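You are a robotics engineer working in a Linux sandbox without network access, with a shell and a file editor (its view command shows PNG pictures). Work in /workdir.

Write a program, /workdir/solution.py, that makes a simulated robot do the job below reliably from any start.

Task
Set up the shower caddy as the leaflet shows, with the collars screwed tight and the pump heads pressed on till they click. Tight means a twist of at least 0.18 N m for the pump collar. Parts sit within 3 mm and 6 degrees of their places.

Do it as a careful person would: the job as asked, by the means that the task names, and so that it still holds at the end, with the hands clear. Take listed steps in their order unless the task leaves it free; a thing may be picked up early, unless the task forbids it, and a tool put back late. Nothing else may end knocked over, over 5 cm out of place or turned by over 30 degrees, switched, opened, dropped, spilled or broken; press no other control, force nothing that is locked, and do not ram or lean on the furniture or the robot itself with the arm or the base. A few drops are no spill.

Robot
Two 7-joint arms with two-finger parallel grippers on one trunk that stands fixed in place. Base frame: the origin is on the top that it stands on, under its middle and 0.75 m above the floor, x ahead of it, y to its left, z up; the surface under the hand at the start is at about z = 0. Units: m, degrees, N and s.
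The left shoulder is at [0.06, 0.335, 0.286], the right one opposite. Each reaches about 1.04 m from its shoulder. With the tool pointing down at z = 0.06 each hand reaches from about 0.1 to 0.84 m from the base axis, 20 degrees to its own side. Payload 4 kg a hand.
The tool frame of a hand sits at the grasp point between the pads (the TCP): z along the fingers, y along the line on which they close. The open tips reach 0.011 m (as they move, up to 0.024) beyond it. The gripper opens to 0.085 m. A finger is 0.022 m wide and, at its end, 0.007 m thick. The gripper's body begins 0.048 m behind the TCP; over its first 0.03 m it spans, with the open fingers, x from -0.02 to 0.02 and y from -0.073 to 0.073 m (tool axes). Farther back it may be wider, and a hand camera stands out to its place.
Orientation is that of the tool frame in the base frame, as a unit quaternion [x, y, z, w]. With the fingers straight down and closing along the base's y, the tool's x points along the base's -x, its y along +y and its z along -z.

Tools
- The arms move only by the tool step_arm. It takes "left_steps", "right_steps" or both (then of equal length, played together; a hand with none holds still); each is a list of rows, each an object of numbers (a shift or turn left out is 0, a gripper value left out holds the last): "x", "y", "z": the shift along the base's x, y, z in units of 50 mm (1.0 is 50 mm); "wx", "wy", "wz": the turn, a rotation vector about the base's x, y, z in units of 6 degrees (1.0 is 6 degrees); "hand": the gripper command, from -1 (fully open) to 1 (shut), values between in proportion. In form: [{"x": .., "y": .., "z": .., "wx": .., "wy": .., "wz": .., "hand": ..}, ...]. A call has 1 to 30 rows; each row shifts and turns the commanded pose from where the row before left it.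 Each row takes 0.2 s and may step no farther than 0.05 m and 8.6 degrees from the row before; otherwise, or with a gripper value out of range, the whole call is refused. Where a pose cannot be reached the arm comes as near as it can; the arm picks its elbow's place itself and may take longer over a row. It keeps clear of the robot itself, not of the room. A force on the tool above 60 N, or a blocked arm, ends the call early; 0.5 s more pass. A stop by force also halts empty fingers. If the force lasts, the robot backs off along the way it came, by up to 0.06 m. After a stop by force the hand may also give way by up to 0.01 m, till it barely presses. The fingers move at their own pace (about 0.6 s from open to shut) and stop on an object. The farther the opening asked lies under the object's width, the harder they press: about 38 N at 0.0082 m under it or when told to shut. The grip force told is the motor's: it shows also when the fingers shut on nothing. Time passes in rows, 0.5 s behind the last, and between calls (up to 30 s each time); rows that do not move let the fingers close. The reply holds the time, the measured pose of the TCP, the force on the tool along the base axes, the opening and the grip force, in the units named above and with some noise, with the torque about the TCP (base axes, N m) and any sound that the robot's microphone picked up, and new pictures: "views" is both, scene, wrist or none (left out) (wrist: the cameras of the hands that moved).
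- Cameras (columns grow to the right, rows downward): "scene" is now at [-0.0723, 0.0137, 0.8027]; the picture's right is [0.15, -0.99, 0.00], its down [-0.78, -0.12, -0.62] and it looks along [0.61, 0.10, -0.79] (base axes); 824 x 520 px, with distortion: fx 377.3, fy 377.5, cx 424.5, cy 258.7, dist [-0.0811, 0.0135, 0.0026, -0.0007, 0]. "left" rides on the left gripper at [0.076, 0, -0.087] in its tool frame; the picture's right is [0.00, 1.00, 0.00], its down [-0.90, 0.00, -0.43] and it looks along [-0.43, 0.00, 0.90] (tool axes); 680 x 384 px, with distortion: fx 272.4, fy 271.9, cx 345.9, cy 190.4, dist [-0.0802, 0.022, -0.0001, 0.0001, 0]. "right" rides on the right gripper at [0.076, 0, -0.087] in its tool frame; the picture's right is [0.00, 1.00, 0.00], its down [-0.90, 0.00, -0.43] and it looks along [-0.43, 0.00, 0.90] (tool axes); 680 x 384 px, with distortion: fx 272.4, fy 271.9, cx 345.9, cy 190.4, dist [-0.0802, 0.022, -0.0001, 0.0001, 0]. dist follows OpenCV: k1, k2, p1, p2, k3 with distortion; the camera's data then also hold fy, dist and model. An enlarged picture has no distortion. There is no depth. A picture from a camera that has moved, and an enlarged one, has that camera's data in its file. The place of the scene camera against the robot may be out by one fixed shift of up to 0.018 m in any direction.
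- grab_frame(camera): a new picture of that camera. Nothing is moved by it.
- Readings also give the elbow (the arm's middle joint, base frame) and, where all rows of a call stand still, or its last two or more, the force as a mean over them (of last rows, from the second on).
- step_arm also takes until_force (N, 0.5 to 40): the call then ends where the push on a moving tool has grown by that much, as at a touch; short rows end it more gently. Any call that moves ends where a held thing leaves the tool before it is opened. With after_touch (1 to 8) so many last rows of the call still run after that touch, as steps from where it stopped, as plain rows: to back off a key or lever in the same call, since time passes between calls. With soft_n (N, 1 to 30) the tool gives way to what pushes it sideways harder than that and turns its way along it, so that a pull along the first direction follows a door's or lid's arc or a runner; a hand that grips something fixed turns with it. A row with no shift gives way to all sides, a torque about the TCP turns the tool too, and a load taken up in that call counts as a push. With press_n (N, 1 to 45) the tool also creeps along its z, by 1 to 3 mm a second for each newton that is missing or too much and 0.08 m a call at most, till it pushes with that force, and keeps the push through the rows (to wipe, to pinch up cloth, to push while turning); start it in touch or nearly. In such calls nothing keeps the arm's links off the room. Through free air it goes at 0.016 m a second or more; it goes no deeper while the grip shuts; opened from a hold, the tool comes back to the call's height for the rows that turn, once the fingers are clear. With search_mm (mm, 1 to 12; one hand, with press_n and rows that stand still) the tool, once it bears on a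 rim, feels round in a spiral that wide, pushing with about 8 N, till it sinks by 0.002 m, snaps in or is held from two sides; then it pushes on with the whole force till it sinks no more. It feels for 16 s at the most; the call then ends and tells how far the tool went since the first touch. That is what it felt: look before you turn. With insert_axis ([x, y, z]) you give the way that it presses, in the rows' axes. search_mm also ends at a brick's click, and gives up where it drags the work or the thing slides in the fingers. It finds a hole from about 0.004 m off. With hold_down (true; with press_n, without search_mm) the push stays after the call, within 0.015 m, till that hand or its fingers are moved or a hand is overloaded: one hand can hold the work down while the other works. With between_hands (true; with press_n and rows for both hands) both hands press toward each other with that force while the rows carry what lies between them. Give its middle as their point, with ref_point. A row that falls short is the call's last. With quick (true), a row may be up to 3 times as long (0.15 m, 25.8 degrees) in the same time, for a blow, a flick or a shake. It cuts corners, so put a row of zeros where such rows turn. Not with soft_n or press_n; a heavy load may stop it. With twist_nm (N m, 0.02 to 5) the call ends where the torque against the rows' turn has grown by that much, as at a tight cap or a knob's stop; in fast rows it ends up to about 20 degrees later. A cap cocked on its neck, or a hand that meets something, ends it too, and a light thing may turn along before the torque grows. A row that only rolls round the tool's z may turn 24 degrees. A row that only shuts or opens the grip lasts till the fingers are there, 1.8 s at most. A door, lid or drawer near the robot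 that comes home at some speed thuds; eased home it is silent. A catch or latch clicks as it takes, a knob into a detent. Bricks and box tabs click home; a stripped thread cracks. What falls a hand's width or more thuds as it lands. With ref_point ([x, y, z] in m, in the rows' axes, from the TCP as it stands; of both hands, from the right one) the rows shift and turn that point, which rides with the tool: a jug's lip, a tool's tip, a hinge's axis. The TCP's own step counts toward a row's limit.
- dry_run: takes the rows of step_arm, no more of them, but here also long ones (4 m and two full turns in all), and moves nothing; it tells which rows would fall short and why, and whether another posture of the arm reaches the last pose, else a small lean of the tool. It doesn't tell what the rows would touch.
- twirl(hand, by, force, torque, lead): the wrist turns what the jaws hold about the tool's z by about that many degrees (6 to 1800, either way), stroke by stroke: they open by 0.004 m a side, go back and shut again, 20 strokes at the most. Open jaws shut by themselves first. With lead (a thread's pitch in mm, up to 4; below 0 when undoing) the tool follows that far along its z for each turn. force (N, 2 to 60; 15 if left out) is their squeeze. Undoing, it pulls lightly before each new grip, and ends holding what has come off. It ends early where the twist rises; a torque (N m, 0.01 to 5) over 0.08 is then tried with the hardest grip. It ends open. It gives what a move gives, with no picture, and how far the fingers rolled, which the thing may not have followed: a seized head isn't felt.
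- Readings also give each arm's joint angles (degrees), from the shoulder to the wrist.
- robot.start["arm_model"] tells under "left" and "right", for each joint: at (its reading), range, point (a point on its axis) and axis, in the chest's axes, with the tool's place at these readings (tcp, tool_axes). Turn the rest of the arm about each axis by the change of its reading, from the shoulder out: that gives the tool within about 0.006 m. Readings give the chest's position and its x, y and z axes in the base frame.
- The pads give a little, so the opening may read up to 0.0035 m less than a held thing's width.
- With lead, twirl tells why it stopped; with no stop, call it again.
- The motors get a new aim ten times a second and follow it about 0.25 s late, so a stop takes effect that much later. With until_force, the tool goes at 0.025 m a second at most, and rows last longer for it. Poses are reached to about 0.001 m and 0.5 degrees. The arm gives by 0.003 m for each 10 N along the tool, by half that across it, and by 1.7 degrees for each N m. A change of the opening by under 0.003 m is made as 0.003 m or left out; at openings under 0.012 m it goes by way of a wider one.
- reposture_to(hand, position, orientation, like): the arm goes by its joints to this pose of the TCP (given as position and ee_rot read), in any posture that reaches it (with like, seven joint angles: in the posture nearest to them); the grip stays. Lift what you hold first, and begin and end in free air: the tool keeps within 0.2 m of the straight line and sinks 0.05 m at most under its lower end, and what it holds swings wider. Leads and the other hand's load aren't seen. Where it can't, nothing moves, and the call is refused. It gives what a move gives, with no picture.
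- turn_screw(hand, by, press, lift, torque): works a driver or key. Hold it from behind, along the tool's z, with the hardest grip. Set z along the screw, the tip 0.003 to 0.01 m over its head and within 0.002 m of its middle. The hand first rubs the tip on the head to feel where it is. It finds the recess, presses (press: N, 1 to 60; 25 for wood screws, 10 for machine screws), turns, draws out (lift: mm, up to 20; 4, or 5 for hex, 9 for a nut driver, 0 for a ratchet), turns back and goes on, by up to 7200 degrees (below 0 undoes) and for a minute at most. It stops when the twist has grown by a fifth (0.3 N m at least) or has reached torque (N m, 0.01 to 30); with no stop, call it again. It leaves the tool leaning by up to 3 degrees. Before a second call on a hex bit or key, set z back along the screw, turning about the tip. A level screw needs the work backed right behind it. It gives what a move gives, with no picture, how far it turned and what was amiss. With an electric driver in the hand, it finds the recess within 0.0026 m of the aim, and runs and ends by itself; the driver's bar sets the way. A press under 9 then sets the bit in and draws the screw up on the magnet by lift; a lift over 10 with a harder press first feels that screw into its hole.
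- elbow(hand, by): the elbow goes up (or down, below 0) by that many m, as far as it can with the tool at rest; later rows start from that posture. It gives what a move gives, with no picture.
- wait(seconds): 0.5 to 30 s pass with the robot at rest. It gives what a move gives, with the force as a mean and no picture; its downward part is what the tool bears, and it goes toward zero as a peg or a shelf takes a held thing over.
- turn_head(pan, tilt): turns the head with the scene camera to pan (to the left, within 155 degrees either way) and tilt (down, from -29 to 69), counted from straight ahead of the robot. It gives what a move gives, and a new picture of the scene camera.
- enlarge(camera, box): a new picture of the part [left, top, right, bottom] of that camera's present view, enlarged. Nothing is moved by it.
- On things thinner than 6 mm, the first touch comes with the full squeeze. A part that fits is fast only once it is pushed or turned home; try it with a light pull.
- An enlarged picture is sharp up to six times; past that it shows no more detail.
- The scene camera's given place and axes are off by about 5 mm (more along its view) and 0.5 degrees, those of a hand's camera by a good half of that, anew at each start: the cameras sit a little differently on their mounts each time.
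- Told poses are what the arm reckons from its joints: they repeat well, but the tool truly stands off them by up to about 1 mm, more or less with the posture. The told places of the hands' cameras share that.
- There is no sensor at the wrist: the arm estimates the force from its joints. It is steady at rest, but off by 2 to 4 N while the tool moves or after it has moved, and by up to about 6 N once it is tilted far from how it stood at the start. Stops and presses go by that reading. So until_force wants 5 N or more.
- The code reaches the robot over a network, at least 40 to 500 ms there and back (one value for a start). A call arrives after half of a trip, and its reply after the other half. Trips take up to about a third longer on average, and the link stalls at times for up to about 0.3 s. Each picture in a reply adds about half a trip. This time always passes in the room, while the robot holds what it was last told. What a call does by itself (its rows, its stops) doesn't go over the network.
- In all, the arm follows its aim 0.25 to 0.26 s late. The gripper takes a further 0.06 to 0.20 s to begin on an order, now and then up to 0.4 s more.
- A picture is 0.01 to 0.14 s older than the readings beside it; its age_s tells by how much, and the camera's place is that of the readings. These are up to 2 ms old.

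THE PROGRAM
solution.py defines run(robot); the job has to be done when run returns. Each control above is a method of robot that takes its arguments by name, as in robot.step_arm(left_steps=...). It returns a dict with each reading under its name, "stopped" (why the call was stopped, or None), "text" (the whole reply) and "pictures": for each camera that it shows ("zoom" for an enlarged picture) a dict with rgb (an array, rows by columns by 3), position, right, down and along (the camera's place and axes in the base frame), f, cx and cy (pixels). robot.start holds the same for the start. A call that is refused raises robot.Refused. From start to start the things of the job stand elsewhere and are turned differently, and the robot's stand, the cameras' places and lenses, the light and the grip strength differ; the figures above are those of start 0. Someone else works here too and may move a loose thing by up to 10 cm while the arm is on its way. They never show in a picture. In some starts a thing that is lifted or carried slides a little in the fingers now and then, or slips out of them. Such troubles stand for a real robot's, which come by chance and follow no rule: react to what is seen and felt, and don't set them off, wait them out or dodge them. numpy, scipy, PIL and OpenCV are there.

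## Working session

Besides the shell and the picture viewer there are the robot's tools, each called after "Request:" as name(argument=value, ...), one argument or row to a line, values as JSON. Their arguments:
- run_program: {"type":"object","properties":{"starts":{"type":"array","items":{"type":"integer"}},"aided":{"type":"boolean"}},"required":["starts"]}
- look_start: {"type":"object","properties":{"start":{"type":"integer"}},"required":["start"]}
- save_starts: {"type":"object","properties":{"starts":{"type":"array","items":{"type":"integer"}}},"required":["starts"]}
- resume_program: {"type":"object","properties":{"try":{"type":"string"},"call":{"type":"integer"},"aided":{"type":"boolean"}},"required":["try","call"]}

Start 0 reads:
t: 0.0
left_position: [0.4337, 0.1525, 0.2735]
left_ee_rot: [0.0, 1.0, 0.0, 0.0]
left_ft_force: [0.0, 0.0, 0.0]
left_moment: [0.0, 0.0, 0.0]
left_width: 0.0851
left_grip_force: 0.2
left_joint angles: [-5.2, 21.5, -42.6, 92.5, 15.1, 71.9, 139.9]
left_elbow: [0.209, 0.3509, 0.6791]
right_position: [0.4226, -0.1821, 0.3104]
right_ee_rot: [0.0, 1.0, 0.0, 0.0]
right_ft_force: [0.0, 0.0, 0.0]
right_moment: [0.0, 0.0, 0.0]
right_width: 0.0851
right_grip_force: 0.0
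right_joint angles: [-17.6, 19.3, -54.2, 91.1, 16.0, 77.8, 141.6]
right_elbow: [0.1858, -0.3779, 0.6851]
chest position: [0.0, -0.0001, 0.2856]
chest axes: [[1.0, 0.0, 0.0], [0.0, 1.0, 0.0], [0.0, 0.0, 1.0]]
head pan, tilt: [8.8, 51.7]
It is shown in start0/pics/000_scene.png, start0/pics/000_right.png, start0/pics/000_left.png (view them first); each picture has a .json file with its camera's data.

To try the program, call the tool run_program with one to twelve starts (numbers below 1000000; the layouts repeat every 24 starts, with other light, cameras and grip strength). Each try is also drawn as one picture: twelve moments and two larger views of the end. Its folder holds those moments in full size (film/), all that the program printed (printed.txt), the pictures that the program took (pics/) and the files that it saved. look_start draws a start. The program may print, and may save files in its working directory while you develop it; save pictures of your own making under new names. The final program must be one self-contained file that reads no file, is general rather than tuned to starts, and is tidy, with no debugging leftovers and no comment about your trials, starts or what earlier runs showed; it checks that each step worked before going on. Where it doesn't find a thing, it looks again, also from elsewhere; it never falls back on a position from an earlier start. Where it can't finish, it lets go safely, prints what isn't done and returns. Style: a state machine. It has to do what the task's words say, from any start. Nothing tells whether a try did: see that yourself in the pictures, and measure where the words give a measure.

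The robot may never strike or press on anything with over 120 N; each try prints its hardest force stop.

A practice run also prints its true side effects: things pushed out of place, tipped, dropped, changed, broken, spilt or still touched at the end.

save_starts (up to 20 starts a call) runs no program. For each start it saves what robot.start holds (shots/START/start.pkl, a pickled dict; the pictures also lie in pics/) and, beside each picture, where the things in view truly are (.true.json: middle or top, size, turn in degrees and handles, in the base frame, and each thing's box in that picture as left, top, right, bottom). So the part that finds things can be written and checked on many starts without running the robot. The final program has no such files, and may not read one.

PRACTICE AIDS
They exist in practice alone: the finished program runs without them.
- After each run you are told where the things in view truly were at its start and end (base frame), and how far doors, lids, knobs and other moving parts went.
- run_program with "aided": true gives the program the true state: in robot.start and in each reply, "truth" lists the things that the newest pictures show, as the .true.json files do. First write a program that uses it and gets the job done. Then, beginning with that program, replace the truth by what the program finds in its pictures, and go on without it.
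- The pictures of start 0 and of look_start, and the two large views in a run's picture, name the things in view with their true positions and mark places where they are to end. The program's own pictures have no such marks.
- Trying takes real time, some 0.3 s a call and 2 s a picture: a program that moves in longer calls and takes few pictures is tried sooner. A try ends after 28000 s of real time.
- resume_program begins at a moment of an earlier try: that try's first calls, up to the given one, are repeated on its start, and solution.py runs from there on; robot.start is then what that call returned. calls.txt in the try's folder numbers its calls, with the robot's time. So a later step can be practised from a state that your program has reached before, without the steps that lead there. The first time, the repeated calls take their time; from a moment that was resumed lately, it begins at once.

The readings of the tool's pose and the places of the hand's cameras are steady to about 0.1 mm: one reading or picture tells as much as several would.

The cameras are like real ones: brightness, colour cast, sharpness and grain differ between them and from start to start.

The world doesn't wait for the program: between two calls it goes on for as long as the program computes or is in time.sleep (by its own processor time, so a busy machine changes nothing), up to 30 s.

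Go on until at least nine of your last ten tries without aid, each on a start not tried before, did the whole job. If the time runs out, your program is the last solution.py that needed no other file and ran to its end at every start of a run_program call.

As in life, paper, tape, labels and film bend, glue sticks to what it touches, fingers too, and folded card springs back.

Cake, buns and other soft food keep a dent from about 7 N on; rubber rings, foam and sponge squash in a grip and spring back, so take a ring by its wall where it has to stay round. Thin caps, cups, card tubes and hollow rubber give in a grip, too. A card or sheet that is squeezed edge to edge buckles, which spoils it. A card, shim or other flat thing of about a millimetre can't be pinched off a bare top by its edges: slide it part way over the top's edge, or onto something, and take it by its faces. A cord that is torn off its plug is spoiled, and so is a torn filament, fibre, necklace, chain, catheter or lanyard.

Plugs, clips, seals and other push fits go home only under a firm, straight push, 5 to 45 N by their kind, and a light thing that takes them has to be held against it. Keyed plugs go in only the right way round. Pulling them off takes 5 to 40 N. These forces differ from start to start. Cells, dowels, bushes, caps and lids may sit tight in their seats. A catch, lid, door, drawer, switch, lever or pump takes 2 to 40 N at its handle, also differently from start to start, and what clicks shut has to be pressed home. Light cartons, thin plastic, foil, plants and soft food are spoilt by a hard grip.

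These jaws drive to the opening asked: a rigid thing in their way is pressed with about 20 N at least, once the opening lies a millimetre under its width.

```bash
cd /workdir && ls -laR . | head -50 && cat start0/pics/*.json; nproc; free -g; python3 -c "import cv2, scipy, numpy; print(cv2.__version__, scipy.__version__, numpy.__version__)"
```

```text
.:
total 16
drwxr-xr-x  4 agent agent 4096 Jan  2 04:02 .
drwxr-xr-x 22 root  root  4096 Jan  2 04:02 ..
drwxr-xr-x  2 agent agent 4096 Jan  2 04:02 pics
drwxr-xr-x  3 agent agent 4096 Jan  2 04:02 start0

./pics:
total 8
drwxr-xr-x 2 agent agent 4096 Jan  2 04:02 .
drwxr-xr-x 4 agent agent 4096 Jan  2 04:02 ..

./start0:
total 12
drwxr-xr-x 3 agent agent 4096 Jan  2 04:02 .
drwxr-xr-x 4 agent agent 4096 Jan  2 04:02 ..
drwxr-xr-x 2 agent agent 4096 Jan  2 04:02 pics

./start0/pics:
total 1408
drwxr-xr-x 2 agent agent   4096 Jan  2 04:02 .
drwxr-xr-x 3 agent agent   4096 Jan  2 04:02 ..
-rw-r--r-- 1 agent agent    270 Jan  1  1970 000_left.json
-rw-r--r-- 1 agent agent 413167 Jan  1  1970 000_left.png
-rw-r--r-- 1 agent agent    276 Jan  1  1970 000_right.json
-rw-r--r-- 1 agent agent 385367 Jan  1  1970 000_right.png
-rw-r--r-- 1 agent agent    275 Jan  1  1970 000_scene.json
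-rw-r--r-- 1 agent agent 617317 Jan  1  1970 000_scene.png
{"position": [0.3568, 0.1517, 0.361], "right": [-0.0001, 1.0, -0.0009], "down": [0.9028, 0.0004, 0.43], "along": [0.43, -0.0007, -0.9028], "f": 272.4, "cx": 345.9, "cy": 190.4, "fy": 271.9, "dist": [-0.0802, 0.022, -0.0001, 0.0001, 0], "model": "radial", "age_s": 0.046}{"position": [0.3462, -0.1826, 0.3971], "right": [-0.0001, 1.0, -0.0011], "down": [0.9028, 0.0006, 0.4302], "along": [0.4302, -0.0009, -0.9028], "f": 272.4, "cx": 345.9, "cy": 190.4, "fy": 271.9, "dist": [-0.0802, 0.022, -0.0001, 0.0001, 0], "model": "radial", "age_s": 0.026}{"position": [-0.0723, 0.0137, 0.8027], "right": [0.1534, -0.9882, 0.0], "down": [-0.776, -0.1205, -0.6192], "along": [0.6118, 0.095, -0.7853], "f": 377.3, "cx": 424.5, "cy": 258.7, "fy": 377.5, "dist": [-0.0811, 0.0135, 0.0026, -0.0007, 0], "model": "radial", "age_s": 0.02}2
               total        used        free      shared  buff/cache   available
Mem:               3           0           3           0           0           3
Swap:              0           0           0
4.12.0 1.16.1 2.3.5
```

View /workdir/start0/pics/000_scene.png

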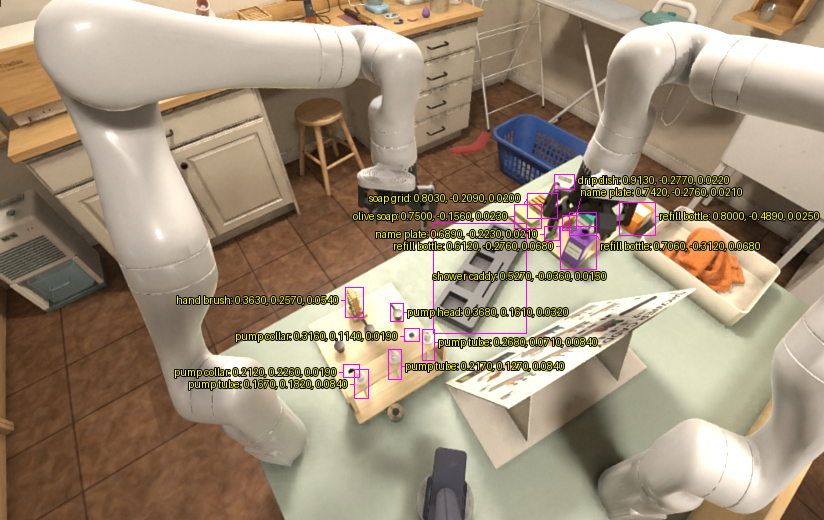

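View /workdir/start0/pics/000_right.png

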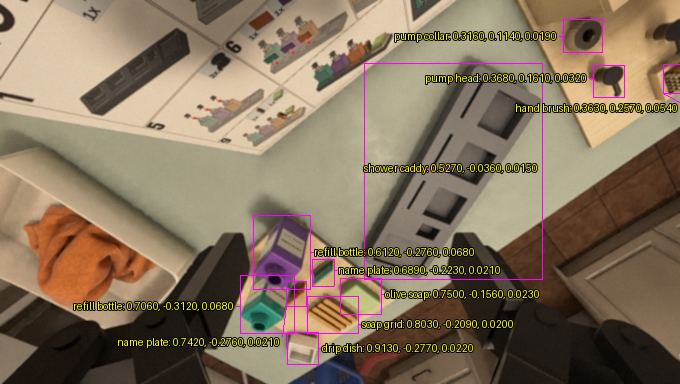

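View /workdir/start0/pics/000_left.png

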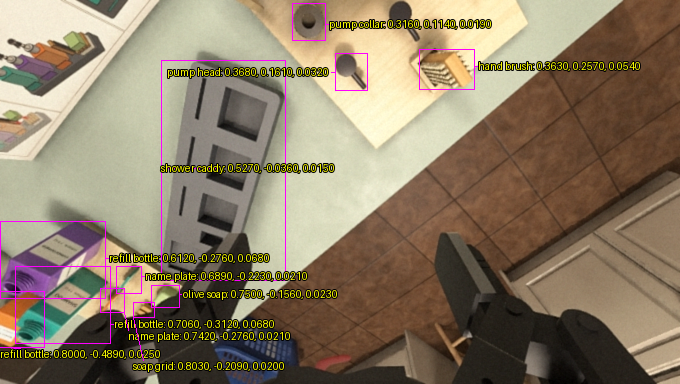

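Request:
save_starts(
  starts=[0,1,2,3,4,5,6,7,8,9,10,11],
)

```text
shots/0: start.pkl, pics/000_scene.true.json, pics/000_right.true.json, pics/000_left.true.json
shots/1: start.pkl, pics/000_scene.true.json, pics/000_right.true.json, pics/000_left.true.json
shots/2: start.pkl, pics/000_scene.true.json, pics/000_right.true.json, pics/000_left.true.json
shots/3: start.pkl, pics/000_scene.true.json, pics/000_right.true.json, pics/000_left.true.json
shots/4: start.pkl, pics/000_scene.true.json, pics/000_right.true.json, pics/000_left.true.json
shots/5: start.pkl, pics/000_scene.true.json, pics/000_right.true.json, pics/000_left.true.json
shots/6: start.pkl, pics/000_scene.true.json, pics/000_right.true.json, pics/000_left.true.json
shots/7: start.pkl, pics/000_scene.true.json, pics/000_right.true.json, pics/000_left.true.json
shots/8: start.pkl, pics/000_scene.true.json, pics/000_right.true.json, pics/000_left.true.json
shots/9: start.pkl, pics/000_scene.true.json, pics/000_right.true.json, pics/000_left.true.json
shots/10: start.pkl, pics/000_scene.true.json, pics/000_right.true.json, pics/000_left.true.json
shots/11: start.pkl, pics/000_scene.true.json, pics/000_right.true.json, pics/000_left.true.json
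```

Request:
look_start(
  start=1,
)

```text
t: 0.0
left_position: [0.338, 0.1646, 0.3712]
left_ee_rot: [-0.001, 1.0, 0.0, 0.0]
left_ft_force: [0.0, 0.0, 0.0]
left_moment: [0.0, 0.0, 0.0]
left_width: 0.0853
left_grip_force: 0.1
left_joint angles: [16.5, 1.9, -14.5, 92.9, 0.5, 85.3, 148.9]
left_elbow: [0.073, 0.332, 0.7059]
right_position: [0.4463, -0.1127, 0.2857]
right_ee_rot: [0.0, 1.0, -0.001, 0.0]
right_ft_force: [0.0, 0.0, 0.0]
right_moment: [0.0, 0.0, 0.0]
right_width: 0.0853
right_grip_force: 0.1
right_joint angles: [6.0, 23.3, -34.4, 85.5, 13.4, 75.4, 138.3]
right_elbow: [0.2231, -0.3188, 0.6738]
chest position: [0.0001, -0.0, 0.2858]
chest axes: [[1.0, 0.0004, 0.0], [-0.0004, 1.0, 0.0], [0.0, 0.0, 1.0]]
head pan, tilt: [-11.6, 54.9]
pictures: runs/002_start1/pics/000_scene.png, runs/002_start1/pics/000_right.png, runs/002_start1/pics/000_left.png
```

```bash
cd /workdir && ls shots/0 shots/0/pics && cat shots/0/pics/000_scene.true.json; echo; python3 -c "
import pickle
d=pickle.load(open('shots/0/start.pkl','rb'))
for k,v in d.items():
    if k=='pictures':
        for c,p in v.items(): print(c,{a:(b if a!='rgb' else b.shape) for a,b in p.items()})
    else: print(k,repr(v))
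"
```

```text
shots/0:
pics
start.pkl

shots/0/pics:
000_left.json
000_left.png
000_left.true.json
000_right.json
000_right.png
000_right.true.json
000_scene.json
000_scene.png
000_scene.true.json
{"time_s": 0.0, "things": [{"name": "shower caddy", "centre": [0.527, -0.036, 0.015], "size": [0.336, 0.108, 0.03], "yaw": -23.0, "tilt": 0, "foot_top_z": [0.0, 0.03], "box": [433, 223, 526, 333]}, {"name": "refill bottle", "centre": [0.706, -0.312, 0.068], "size": [0.05, 0.05, 0.111], "yaw": 131.0, "tilt": 0, "foot_top_z": [0.012, 0.123], "box": [569, 212, 596, 235]}, {"name": "pump tube", "centre": [0.268, 0.071, 0.084], "size": [0.024, 0.024, 0.135], "yaw": 132.0, "tilt": 0, "foot_top_z": [0.016, 0.151], "box": [422, 329, 434, 360]}, {"name": "name plate", "centre": [0.689, -0.223, 0.021], "size": [0.05, 0.004, 0.034], "yaw": 135.0, "tilt": 0, "foot_top_z": [0.004, 0.038], "box": [544, 226, 559, 240]}, {"name": "refill bottle", "centre": [0.612, -0.276, 0.068], "size": [0.05, 0.05, 0.111], "yaw": -129.0, "tilt": 0, "foot_top_z": [0.012, 0.123], "box": [560, 226, 596, 269]}, {"name": "pump tube", "centre": [0.217, 0.127, 0.084], "size": [0.024, 0.024, 0.135], "yaw": 132.0, "tilt": 0, "foot_top_z": [0.016, 0.151], "box": [388, 349, 401, 379]}, {"name": "refill bottle", "centre": [0.8, -0.489, 0.025], "size": [0.05, 0.05, 0.111], "yaw": -45.0, "tilt": 90, "foot_top_z": [0.0, 0.05], "box": [619, 202, 655, 235]}, {"name": "pump tube", "centre": [0.167, 0.182, 0.084], "size": [0.024, 0.024, 0.135], "yaw": 132.0, "tilt": 0, "foot_top_z": [0.016, 0.151], "box": [354, 369, 368, 398]}, {"name": "name plate", "centre": [0.742, -0.276, 0.021], "size": [0.05, 0.004, 0.034], "yaw": 135.0, "tilt": 0, "foot_top_z": [0.004, 0.038], "box": [562, 215, 576, 230]}, {"name": "drip dish", "centre":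 [0.913, -0.277, 0.022], "size": [0.058, 0.085, 0.022], "yaw": -102.0, "tilt": 13, "foot_top_z": [0.0, 0.044], "box": [554, 174, 574, 189]}, {"name": "soap grid", "centre": [0.803, -0.209, 0.02], "size": [0.058, 0.085, 0.015], "yaw": 135.0, "tilt": 0, "foot_top_z": [0.012, 0.027], "box": [527, 193, 557, 218]}, {"name": "olive soap", "centre": [0.75, -0.156, 0.023], "size": [0.044, 0.07, 0.022], "yaw": 135.0, "tilt": 0, "foot_top_z": [0.012, 0.034], "box": [514, 204, 541, 228]}, {"name": "hand brush", "centre": [0.363, 0.257, 0.054], "size": [0.022, 0.032, 0.088], "yaw": 132.0, "tilt": 0, "foot_top_z": [0.01, 0.098], "box": [345, 287, 363, 317]}, {"name": "pump collar", "centre": [0.316, 0.114, 0.019], "size": [0.034, 0.034, 0.018], "yaw": 132.0, "tilt": 0, "foot_top_z": [0.01, 0.029], "box": [404, 328, 419, 341]}, {"name": "pump head", "centre": [0.368, 0.161, 0.032], "size": [0.024, 0.045, 0.02], "yaw": 132.0, "tilt": 0, "foot_top_z": [0.022, 0.042], "box": [390, 303, 403, 321]}, {"name": "pump collar", "centre": [0.212, 0.226, 0.019], "size": [0.034, 0.034, 0.018], "yaw": -67.0, "tilt": 0, "foot_top_z": [0.01, 0.029], "box": [343, 364, 359, 377]}]}
stopped None
text 't: 0.0\nleft_position: [0.4337, 0.1525, 0.2735]\nleft_ee_rot: [0.0, 1.0, 0.0, 0.0]\nleft_ft_force: [0.0, 0.0, 0.0]\nleft_moment: [0.0, 0.0, 0.0]\nleft_width: 0.0851\nleft_grip_force: 0.2\nleft_joint angles: [-5.2, 21.5, -42.6, 92.5, 15.1, 71.9, 139.9]\nleft_elbow: [0.209, 0.3509, 0.6791]\nright_position: [0.4226, -0.1821, 0.3104]\nright_ee_rot: [0.0, 1.0, 0.0, 0.0]\nright_ft_force: [0.0, 0.0, 0.0]\nright_moment: [0.0, 0.0, 0.0]\nright_width: 0.0851\nright_grip_force: 0.0\nright_joint angles: [-17.6, 19.3, -54.2, 91.1, 16.0, 77.8, 141.6]\nright_elbow: [0.1858, -0.3779, 0.6851]\nchest position: [0.0, -0.0001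, 0.2856]\nchest axes: [[1.0, 0.0, 0.0], [0.0, 1.0, 0.0], [0.0, 0.0, 1.0]]\nhead pan, tilt: [8.8, 51.7]'
t 0.0
left_position [0.4337, 0.1525, 0.2735]
left_ee_rot [0.0, 1.0, 0.0, 0.0]
left_ft_force [0.0, 0.0, 0.0]
left_moment [0.0, 0.0, 0.0]
left_width 0.0851
left_grip_force 0.2
left_joint angles [-5.2, 21.5, -42.6, 92.5, 15.1, 71.9, 139.9]
left_elbow [0.209, 0.3509, 0.6791]
right_position [0.4226, -0.1821, 0.3104]
right_ee_rot [0.0, 1.0, 0.0, 0.0]
right_ft_force [0.0, 0.0, 0.0]
right_moment [0.0, 0.0, 0.0]
right_width 0.0851
right_grip_force 0.0
right_joint angles [-17.6, 19.3, -54.2, 91.1, 16.0, 77.8, 141.6]
right_elbow [0.1858, -0.3779, 0.6851]
chest position [0.0, -0.0001, 0.2856]
chest axes [[1.0, 0.0, 0.0], [0.0, 1.0, 0.0], [0.0, 0.0, 1.0]]
head pan, tilt [8.8, 51.7]
scene {'position': array([-0.0723,  0.0137,  0.8027]), 'right': array([ 0.1534, -0.9882,  0.    ]), 'down': array([-0.776 , -0.1205, -0.6192]), 'along': array([ 0.6118,  0.095 , -0.7853]), 'f': 377.3, 'cx': 424.5, 'cy': 258.7, 'fy': 377.5, 'dist': array([-0.0811,  0.0135,  0.0026, -0.0007,  0.    ]), 'model': 'radial', 'age_s': 0.02, 'rgb': (520, 824, 3)}
right {'position': array([ 0.3462, -0.1826,  0.3971]), 'right': array([-1.0e-04,  1.0e+00, -1.1e-03]), 'down': array([9.028e-01, 6.000e-04, 4.302e-01]), 'along': array([ 4.302e-01, -9.000e-04, -9.028e-01]), 'f': 272.4, 'cx': 345.9, 'cy': 190.4, 'fy': 271.9, 'dist': array([-0.0802,  0.022 , -0.0001,  0.0001,  0.    ]), 'model': 'radial', 'age_s': 0.026, 'rgb': (384, 680, 3)}
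left {'position': array([0.3568, 0.1517, 0.361 ]), 'right': array([-1.e-04,  1.e+00, -9.e-04]), 'down': array([9.028e-01, 4.000e-04, 4.300e-01]), 'along': array([ 4.300e-01, -7.000e-04, -9.028e-01]), 'f': 272.4, 'cx': 345.9, 'cy': 190.4, 'fy': 271.9, 'dist': array([-0.0802,  0.022 , -0.0001,  0.0001,  0.    ]), 'model': 'radial', 'age_s': 0.046, 'rgb': (384, 680, 3)}
arm_model {'left': {'at': [-5.21, 21.53, -42.63, 92.47, 15.14, 71.92, 139.85], 'range': [[-175.0, 175.0], [-126.0, 126.0], [-175.0, 175.0], [2.0, 145.0], [-175.0, 175.0], [-117.0, 117.0], [-175.0, 175.0]], 'point': [[0.06, 0.33, -0.1283], [0.0595, 0.3354, 0.0], [0.1358, 0.3487, 0.1957], [0.2092, 0.3507, 0.393], [0.357, 0.2179, 0.33], [0.4339, 0.1528, 0.2971], [0.4338, 0.1526, 0.1297]], 'axis': [[0.0, 0.0, -1.0], [-0.0909, 0.9959, 0.0], [0.3655, 0.0334, 0.9302], [0.5605, 0.79, -0.2486], [0.7267, -0.6131, -0.31], [0.6448, 0.7644, -0.0003], [0.0001, -0.0005, -1.0]], 'slides': [False, False, False, False, False, False, False], 'tcp': [0.4338, 0.1525, -0.0124], 'tool_axes': [[-1.0, 0.0, -0.0001], [0.0, 1.0, -0.0005], [0.0001, -0.0005, -1.0]]}, 'right': {'at': [-17.59, 19.33, -54.17, 91.07, 15.97, 77.79, 141.55], 'range': [[-175.0, 175.0], [-126.0, 126.0], [-175.0, 175.0], [2.0, 145.0], [-175.0, 175.0], [-117.0, 117.0], [-175.0, 175.0]], 'point': [[0.06, -0.33, -0.1283], [0.0584, -0.3351, 0.0], [0.1228, -0.3622, 0.1986], [0.1857, -0.3783, 0.3988], [0.3417, -0.2465, 0.3565], [0.4227, -0.182, 0.3341], [0.4227, -0.1819, 0.1666]], 'axis': [[0.0, 0.0, 1.0], [0.3022, 0.9533, 0.0], [-0.3155, 0.1, -0.9436], [-0.5525, 0.7891, 0.2684], [-0.7655, -0.6078, 0.2113], [-0.6219, 0.7831, -0.0006], [-0.0005, 0.0003, 1.0]], 'slides': [False, False, False, False, False, False, False], 'tcp': [0.4227, -0.182, 0.0246], 'tool_axes': [[-1.0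, -0.0001, -0.0005], [-0.0001, 1.0, -0.0003], [0.0005, -0.0003, -1.0]]}}
```

View /workdir/runs/002_start1/pics/000_scene.png

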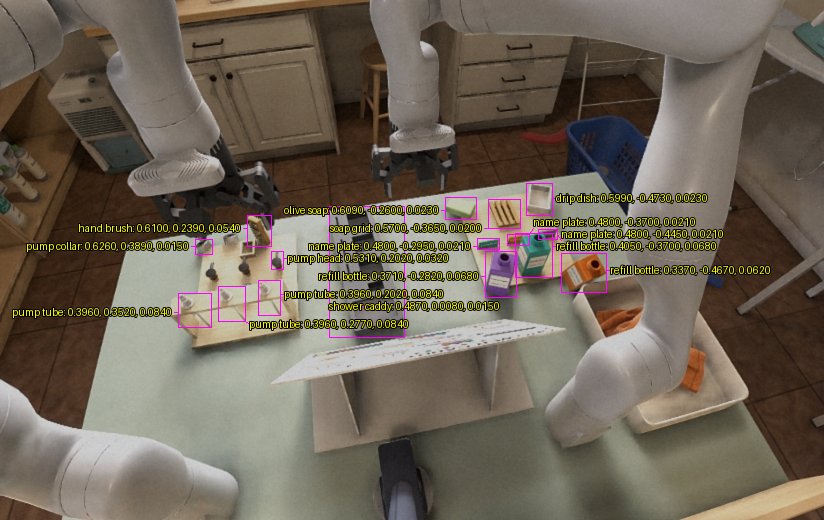

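```bash
cd /workdir && mkdir -p scratch && cat > scratch/sheet.py <<'E'
import sys, cv2, numpy as np
def sheet(paths, cols, out, scale=1.0, labels=None):
    ims=[cv2.imread(p) if isinstance(p,str) else p for p in paths]
    ims=[cv2.resize(i,None,fx=scale,fy=scale,interpolation=cv2.INTER_AREA if scale<1 else cv2.INTER_CUBIC) for i in ims]
    h=max(i.shape[0] for i in ims); w=max(i.shape[1] for i in ims)
    rows=(len(ims)+cols-1)//cols
    S=np.zeros((rows*h,cols*w,3),np.uint8)
    for k,i in enumerate(ims):
        r,c=divmod(k,cols); S[r*h:r*h+i.shape[0],c*w:c*w+i.shape[1]]=i
        if labels: cv2.putText(S,str(labels[k]),(c*w+4,r*h+16),cv2.FONT_HERSHEY_SIMPLEX,0.55,(0,255,255),2)
    cv2.imwrite(out,S)
if __name__=='__main__':
    out=sys.argv[1]; cols=int(sys.argv[2]); sc=float(sys.argv[3])
    import os
    sheet(sys.argv[4:],cols,out,sc,[os.path.basename(p) if len(set(map(os.path.basename,sys.argv[4:])))>1 else p for p in sys.argv[4:]])
E
python3 scratch/sheet.py scratch/a.png 2 1 shots/{0,2,3,4,5,6}/pics/000_scene.png
python3 - <<'E'
import json
for s in range(12):
    T={}
    for c in ['scene','left','right']:
        for t in json.load(open(f'/workdir/shots/{s}/pics/000_{c}.true.json'))['things']:
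            T[(t['name'],tuple(t['centre']))]=t
    print('---',s)
    if s<5:
      for k in sorted(T):
        t=T[k]; print(t['name'],t['centre'],t['size'],t['yaw'],t['tilt'],t['foot_top_z'], {a:b for a,b in t.items() if a not in('name','centre','size','yaw','tilt','foot_top_z','box')})
E
```

```text
--- 0
drip dish [0.913, -0.277, 0.022] [0.058, 0.085, 0.022] -102.0 13 [0.0, 0.044] {}
hand brush [0.363, 0.257, 0.054] [0.022, 0.032, 0.088] 132.0 0 [0.01, 0.098] {}
name plate [0.689, -0.223, 0.021] [0.05, 0.004, 0.034] 135.0 0 [0.004, 0.038] {}
name plate [0.742, -0.276, 0.021] [0.05, 0.004, 0.034] 135.0 0 [0.004, 0.038] {}
olive soap [0.75, -0.156, 0.023] [0.044, 0.07, 0.022] 135.0 0 [0.012, 0.034] {}
pump collar [0.212, 0.226, 0.019] [0.034, 0.034, 0.018] -67.0 0 [0.01, 0.029] {}
pump collar [0.316, 0.114, 0.019] [0.034, 0.034, 0.018] 132.0 0 [0.01, 0.029] {}
pump head [0.368, 0.161, 0.032] [0.024, 0.045, 0.02] 132.0 0 [0.022, 0.042] {}
pump tube [0.167, 0.182, 0.084] [0.024, 0.024, 0.135] 132.0 0 [0.016, 0.151] {}
pump tube [0.217, 0.127, 0.084] [0.024, 0.024, 0.135] 132.0 0 [0.016, 0.151] {}
pump tube [0.268, 0.071, 0.084] [0.024, 0.024, 0.135] 132.0 0 [0.016, 0.151] {}
refill bottle [0.612, -0.276, 0.068] [0.05, 0.05, 0.111] -129.0 0 [0.012, 0.123] {}
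refill bottle [0.706, -0.312, 0.068] [0.05, 0.05, 0.111] 131.0 0 [0.012, 0.123] {}
refill bottle [0.8, -0.489, 0.025] [0.05, 0.05, 0.111] -45.0 90 [0.0, 0.05] {}
shower caddy [0.527, -0.036, 0.015] [0.336, 0.108, 0.03] -23.0 0 [0.0, 0.03] {}
soap grid [0.803, -0.209, 0.02] [0.058, 0.085, 0.015] 135.0 0 [0.012, 0.027] {}
--- 1
drip dish [0.599, -0.473, 0.023] [0.058, 0.085, 0.022] -116.0 0 [0.012, 0.034] {}
hand brush [0.61, 0.239, 0.054] [0.022, 0.032, 0.088] 139.0 0 [0.01, 0.098] {}
name plate [0.48, -0.445, 0.021] [0.05, 0.004, 0.034] 90.0 0 [0.004, 0.038] {}
name plate [0.48, -0.37, 0.021] [0.05, 0.004, 0.034] 90.0 0 [0.004, 0.038] {}
name plate [0.48, -0.295, 0.021] [0.05, 0.004, 0.034] 90.0 0 [0.004, 0.038] {}
olive soap [0.609, -0.26, 0.023] [0.044, 0.07, 0.022] 144.0 0 [0.012, 0.034] {}
pump collar [0.626, 0.389, 0.015] [0.034, 0.034, 0.018] -157.0 25 [-0.002, 0.033] {}
pump head [0.531, 0.202, 0.032] [0.024, 0.045, 0.02] 90.0 0 [0.022, 0.042] {}
pump tube [0.396, 0.202, 0.084] [0.024, 0.024, 0.135] 90.0 0 [0.016, 0.151] {}
pump tube [0.396, 0.277, 0.084] [0.024, 0.024, 0.135] 90.0 0 [0.016, 0.151] {}
pump tube [0.396, 0.352, 0.084] [0.024, 0.024, 0.135] 90.0 0 [0.016, 0.151] {}
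refill bottle [0.337, -0.467, 0.062] [0.05, 0.05, 0.111] 12.0 17 [0.0, 0.123] {}
refill bottle [0.371, -0.282, 0.068] [0.05, 0.05, 0.111] -25.0 0 [0.012, 0.123] {}
refill bottle [0.405, -0.37, 0.068] [0.05, 0.05, 0.111] 90.0 0 [0.012, 0.123] {}
shower caddy [0.487, 0.008, 0.015] [0.336, 0.108, 0.03] -175.0 0 [0.0, 0.03] {}
soap grid [0.57, -0.365, 0.02] [0.058, 0.085, 0.015] 90.0 0 [0.012, 0.027] {}
--- 2
drip dish [0.628, -0.483, 0.023] [0.058, 0.085, 0.022] -138.0 0 [0.012, 0.034] {}
hand brush [0.595, 0.323, 0.054] [0.022, 0.032, 0.088] 178.0 0 [0.01, 0.098] {}
name plate [0.48, -0.445, 0.021] [0.05, 0.004, 0.034] 90.0 0 [0.004, 0.038] {}
name plate [0.48, -0.37, 0.021] [0.05, 0.004, 0.034] 90.0 0 [0.004, 0.038] {}
name plate [0.48, -0.295, 0.021] [0.05, 0.004, 0.034] 90.0 0 [0.004, 0.038] {}
olive soap [0.532, -0.256, 0.023] [0.044, 0.07, 0.022] 86.0 0 [0.012, 0.034] {}
pump collar [0.623, 0.167, 0.019] [0.034, 0.034, 0.018] -106.0 0 [0.01, 0.029] {}
pump head [0.54, 0.195, 0.032] [0.024, 0.045, 0.02] 90.0 0 [0.022, 0.042] {}
pump tube [0.405, 0.195, 0.084] [0.024, 0.024, 0.135] 90.0 0 [0.016, 0.151] {}
pump tube [0.405, 0.27, 0.084] [0.024, 0.024, 0.135] 90.0 0 [0.016, 0.151] {}
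pump tube [0.405, 0.345, 0.084] [0.024, 0.024, 0.135] 90.0 0 [0.016, 0.151] {}
refill bottle [0.405, -0.37, 0.068] [0.05, 0.05, 0.111] 90.0 0 [0.012, 0.123] {}
refill bottle [0.425, -0.188, 0.043] [0.05, 0.05, 0.111] 169.0 71 [-0.001, 0.086] {}
refill bottle [0.458, -0.544, 0.025] [0.05, 0.05, 0.111] 133.0 90 [0.0, 0.05] {}
shower caddy [0.487, -0.096, 0.015] [0.336, 0.108, 0.03] 179.0 0 [0.0, 0.03] {}
soap grid [0.605, -0.372, 0.02] [0.058, 0.085, 0.015] -11.0 0 [0.012, 0.027] {}
--- 3
drip dish [0.606, -0.494, 0.021] [0.058, 0.085, 0.022] 110.0 16 [0.0, 0.043] {}
hand brush [0.347, 0.266, 0.044] [0.022, 0.032, 0.088] -131.0 0 [0.0, 0.088] {}
name plate [0.48, -0.301, 0.021] [0.05, 0.004, 0.034] 92.0 0 [0.004, 0.038] {}
name plate [0.482, -0.376, 0.021] [0.05, 0.004, 0.034] 92.0 0 [0.004, 0.038] {}
name plate [0.484, -0.451, 0.021] [0.05, 0.004, 0.034] 92.0 0 [0.004, 0.038] {}
olive soap [0.632, -0.28, 0.023] [0.044, 0.07, 0.022] 86.0 0 [0.012, 0.034] {}
pump collar [0.615, 0.162, 0.019] [0.034, 0.034, 0.018] -147.0 0 [0.01, 0.029] {}
pump head [0.54, 0.195, 0.032] [0.024, 0.045, 0.02] 90.0 0 [0.022, 0.042] {}
pump tube [0.405, 0.195, 0.084] [0.024, 0.024, 0.135] 90.0 0 [0.016, 0.151] {}
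pump tube [0.405, 0.27, 0.084] [0.024, 0.024, 0.135] 90.0 0 [0.016, 0.151] {}
pump tube [0.405, 0.345, 0.084] [0.024, 0.024, 0.135] 90.0 0 [0.016, 0.151] {}
refill bottle [0.375, -0.478, 0.068] [0.05, 0.05, 0.111] 27.0 0 [0.012, 0.123] {}
refill bottle [0.406, -0.264, 0.068] [0.05, 0.05, 0.111] 131.0 0 [0.012, 0.123] {}
refill bottle [0.407, -0.378, 0.068] [0.05, 0.05, 0.111] 92.0 0 [0.012, 0.123] {}
shower caddy [0.495, -0.1, 0.015] [0.336, 0.108, 0.03] -14.0 0 [0.0, 0.03] {}
soap grid [0.602, -0.371, 0.02] [0.058, 0.085, 0.015] -175.0 0 [0.012, 0.027] {}
--- 4
drip dish [0.55, -0.511, 0.023] [0.058, 0.085, 0.022] 57.0 0 [0.012, 0.034] {}
hand brush [0.619, 0.32, 0.054] [0.022, 0.032, 0.088] 132.0 0 [0.01, 0.098] {}
name plate [0.48, -0.495, 0.021] [0.05, 0.004, 0.034] 90.0 0 [0.004, 0.038] {}
name plate [0.48, -0.42, 0.021] [0.05, 0.004, 0.034] 90.0 0 [0.004, 0.038] {}
name plate [0.48, -0.345, 0.021] [0.05, 0.004, 0.034] 90.0 0 [0.004, 0.038] {}
olive soap [0.62, -0.326, 0.023] [0.044, 0.07, 0.022] -120.0 0 [0.012, 0.034] {}
pump collar [0.476, 0.149, 0.019] [0.034, 0.034, 0.018] 88.0 0 [0.01, 0.029] {}
pump head [0.547, 0.147, 0.032] [0.024, 0.045, 0.02] 88.0 0 [0.022, 0.042] {}
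pump tube [0.412, 0.152, 0.084] [0.024, 0.024, 0.135] 88.0 0 [0.016, 0.151] {}
pump tube [0.414, 0.227, 0.084] [0.024, 0.024, 0.135] 88.0 0 [0.016, 0.151] {}
pump tube [0.417, 0.302, 0.084] [0.024, 0.024, 0.135] 88.0 0 [0.016, 0.151] {}
refill bottle [0.398, -0.319, 0.068] [0.05, 0.05, 0.111] -142.0 0 [0.012, 0.123] {}
refill bottle [0.409, -0.61, 0.025] [0.05, 0.05, 0.111] 14.0 90 [0.0, 0.05] {}
refill bottle [0.424, -0.406, 0.068] [0.05, 0.05, 0.111] -124.0 0 [0.012, 0.123] {}
shower caddy [0.524, -0.098, 0.015] [0.336, 0.108, 0.03] 98.0 0 [0.0, 0.03] {}
soap grid [0.57, -0.415, 0.02] [0.058, 0.085, 0.015] 90.0 0 [0.012, 0.027] {}
--- 5
--- 6
--- 7
--- 8
--- 9
--- 10
--- 11
```

View /workdir/scratch/a.png

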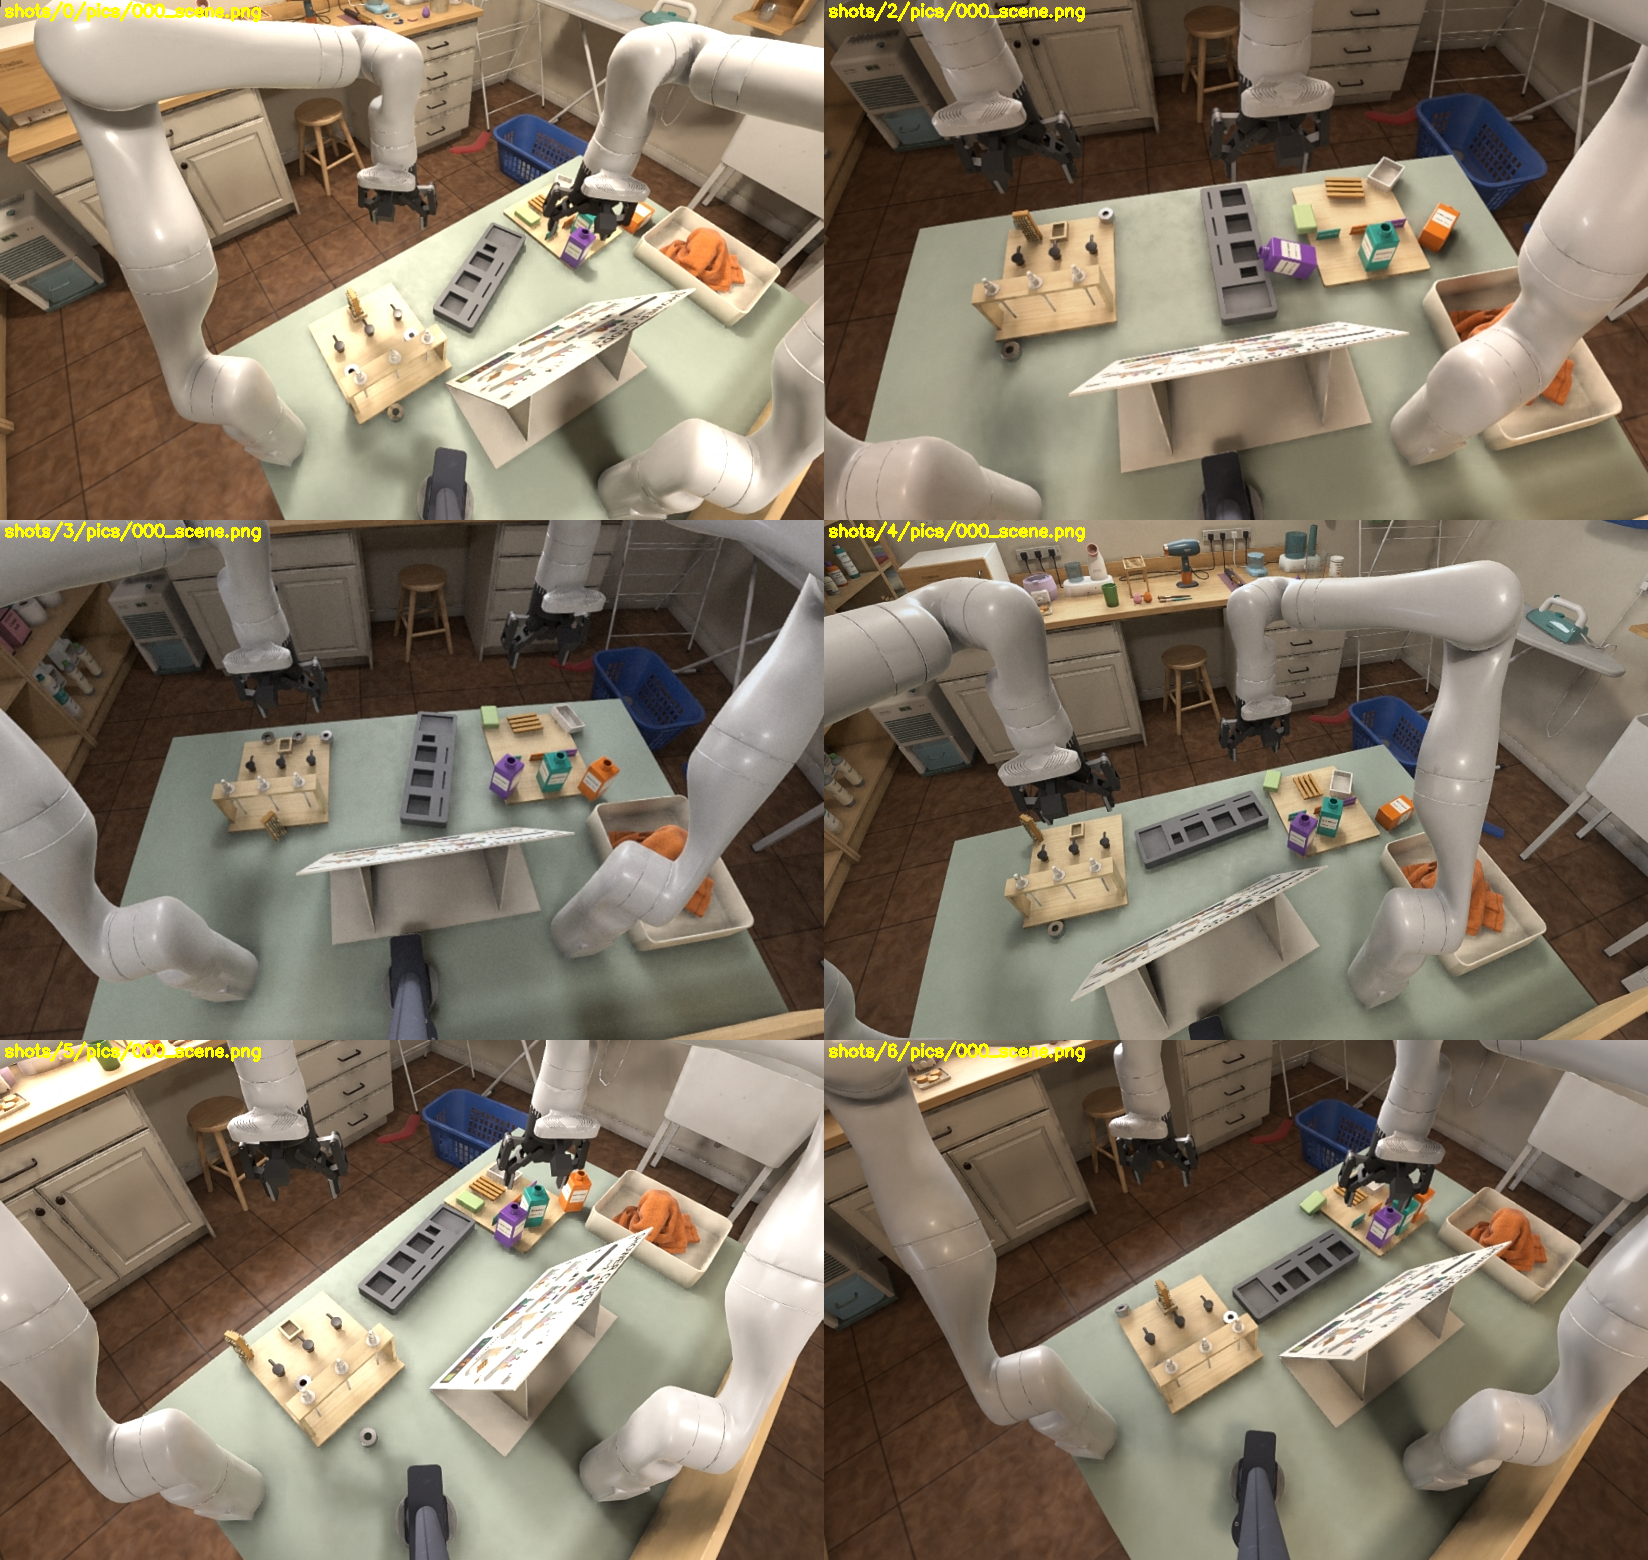

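Request:
save_starts(
  starts=[12,13,14,15,16,17,18,19,20,21,22,23],
)

```text
shots/12: start.pkl, pics/000_scene.true.json, pics/000_right.true.json, pics/000_left.true.json
shots/13: start.pkl, pics/000_scene.true.json, pics/000_right.true.json, pics/000_left.true.json
shots/14: start.pkl, pics/000_scene.true.json, pics/000_right.true.json, pics/000_left.true.json
shots/15: start.pkl, pics/000_scene.true.json, pics/000_right.true.json, pics/000_left.true.json
shots/16: start.pkl, pics/000_scene.true.json, pics/000_right.true.json, pics/000_left.true.json
shots/17: start.pkl, pics/000_scene.true.json, pics/000_right.true.json, pics/000_left.true.json
shots/18: start.pkl, pics/000_scene.true.json, pics/000_right.true.json, pics/000_left.true.json
shots/19: start.pkl, pics/000_scene.true.json, pics/000_right.true.json, pics/000_left.true.json
shots/20: start.pkl, pics/000_scene.true.json, pics/000_right.true.json, pics/000_left.true.json
shots/21: start.pkl, pics/000_scene.true.json, pics/000_right.true.json, pics/000_left.true.json
shots/22: start.pkl, pics/000_scene.true.json, pics/000_right.true.json, pics/000_left.true.json
shots/23: start.pkl, pics/000_scene.true.json, pics/000_right.true.json, pics/000_left.true.json
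```

```bash
cd /workdir && python3 scratch/sheet.py scratch/a.png 2 1 shots/{7,8,9,10,11,12}/pics/000_scene.png; python3 scratch/sheet.py scratch/b.png 2 1 shots/{13,14,15,16,17,18}/pics/000_scene.png;  python3 scratch/sheet.py scratch/c.png 2 1 shots/{19,20,21,22,23,1}/pics/000_scene.png
```

```text
(no output)
```

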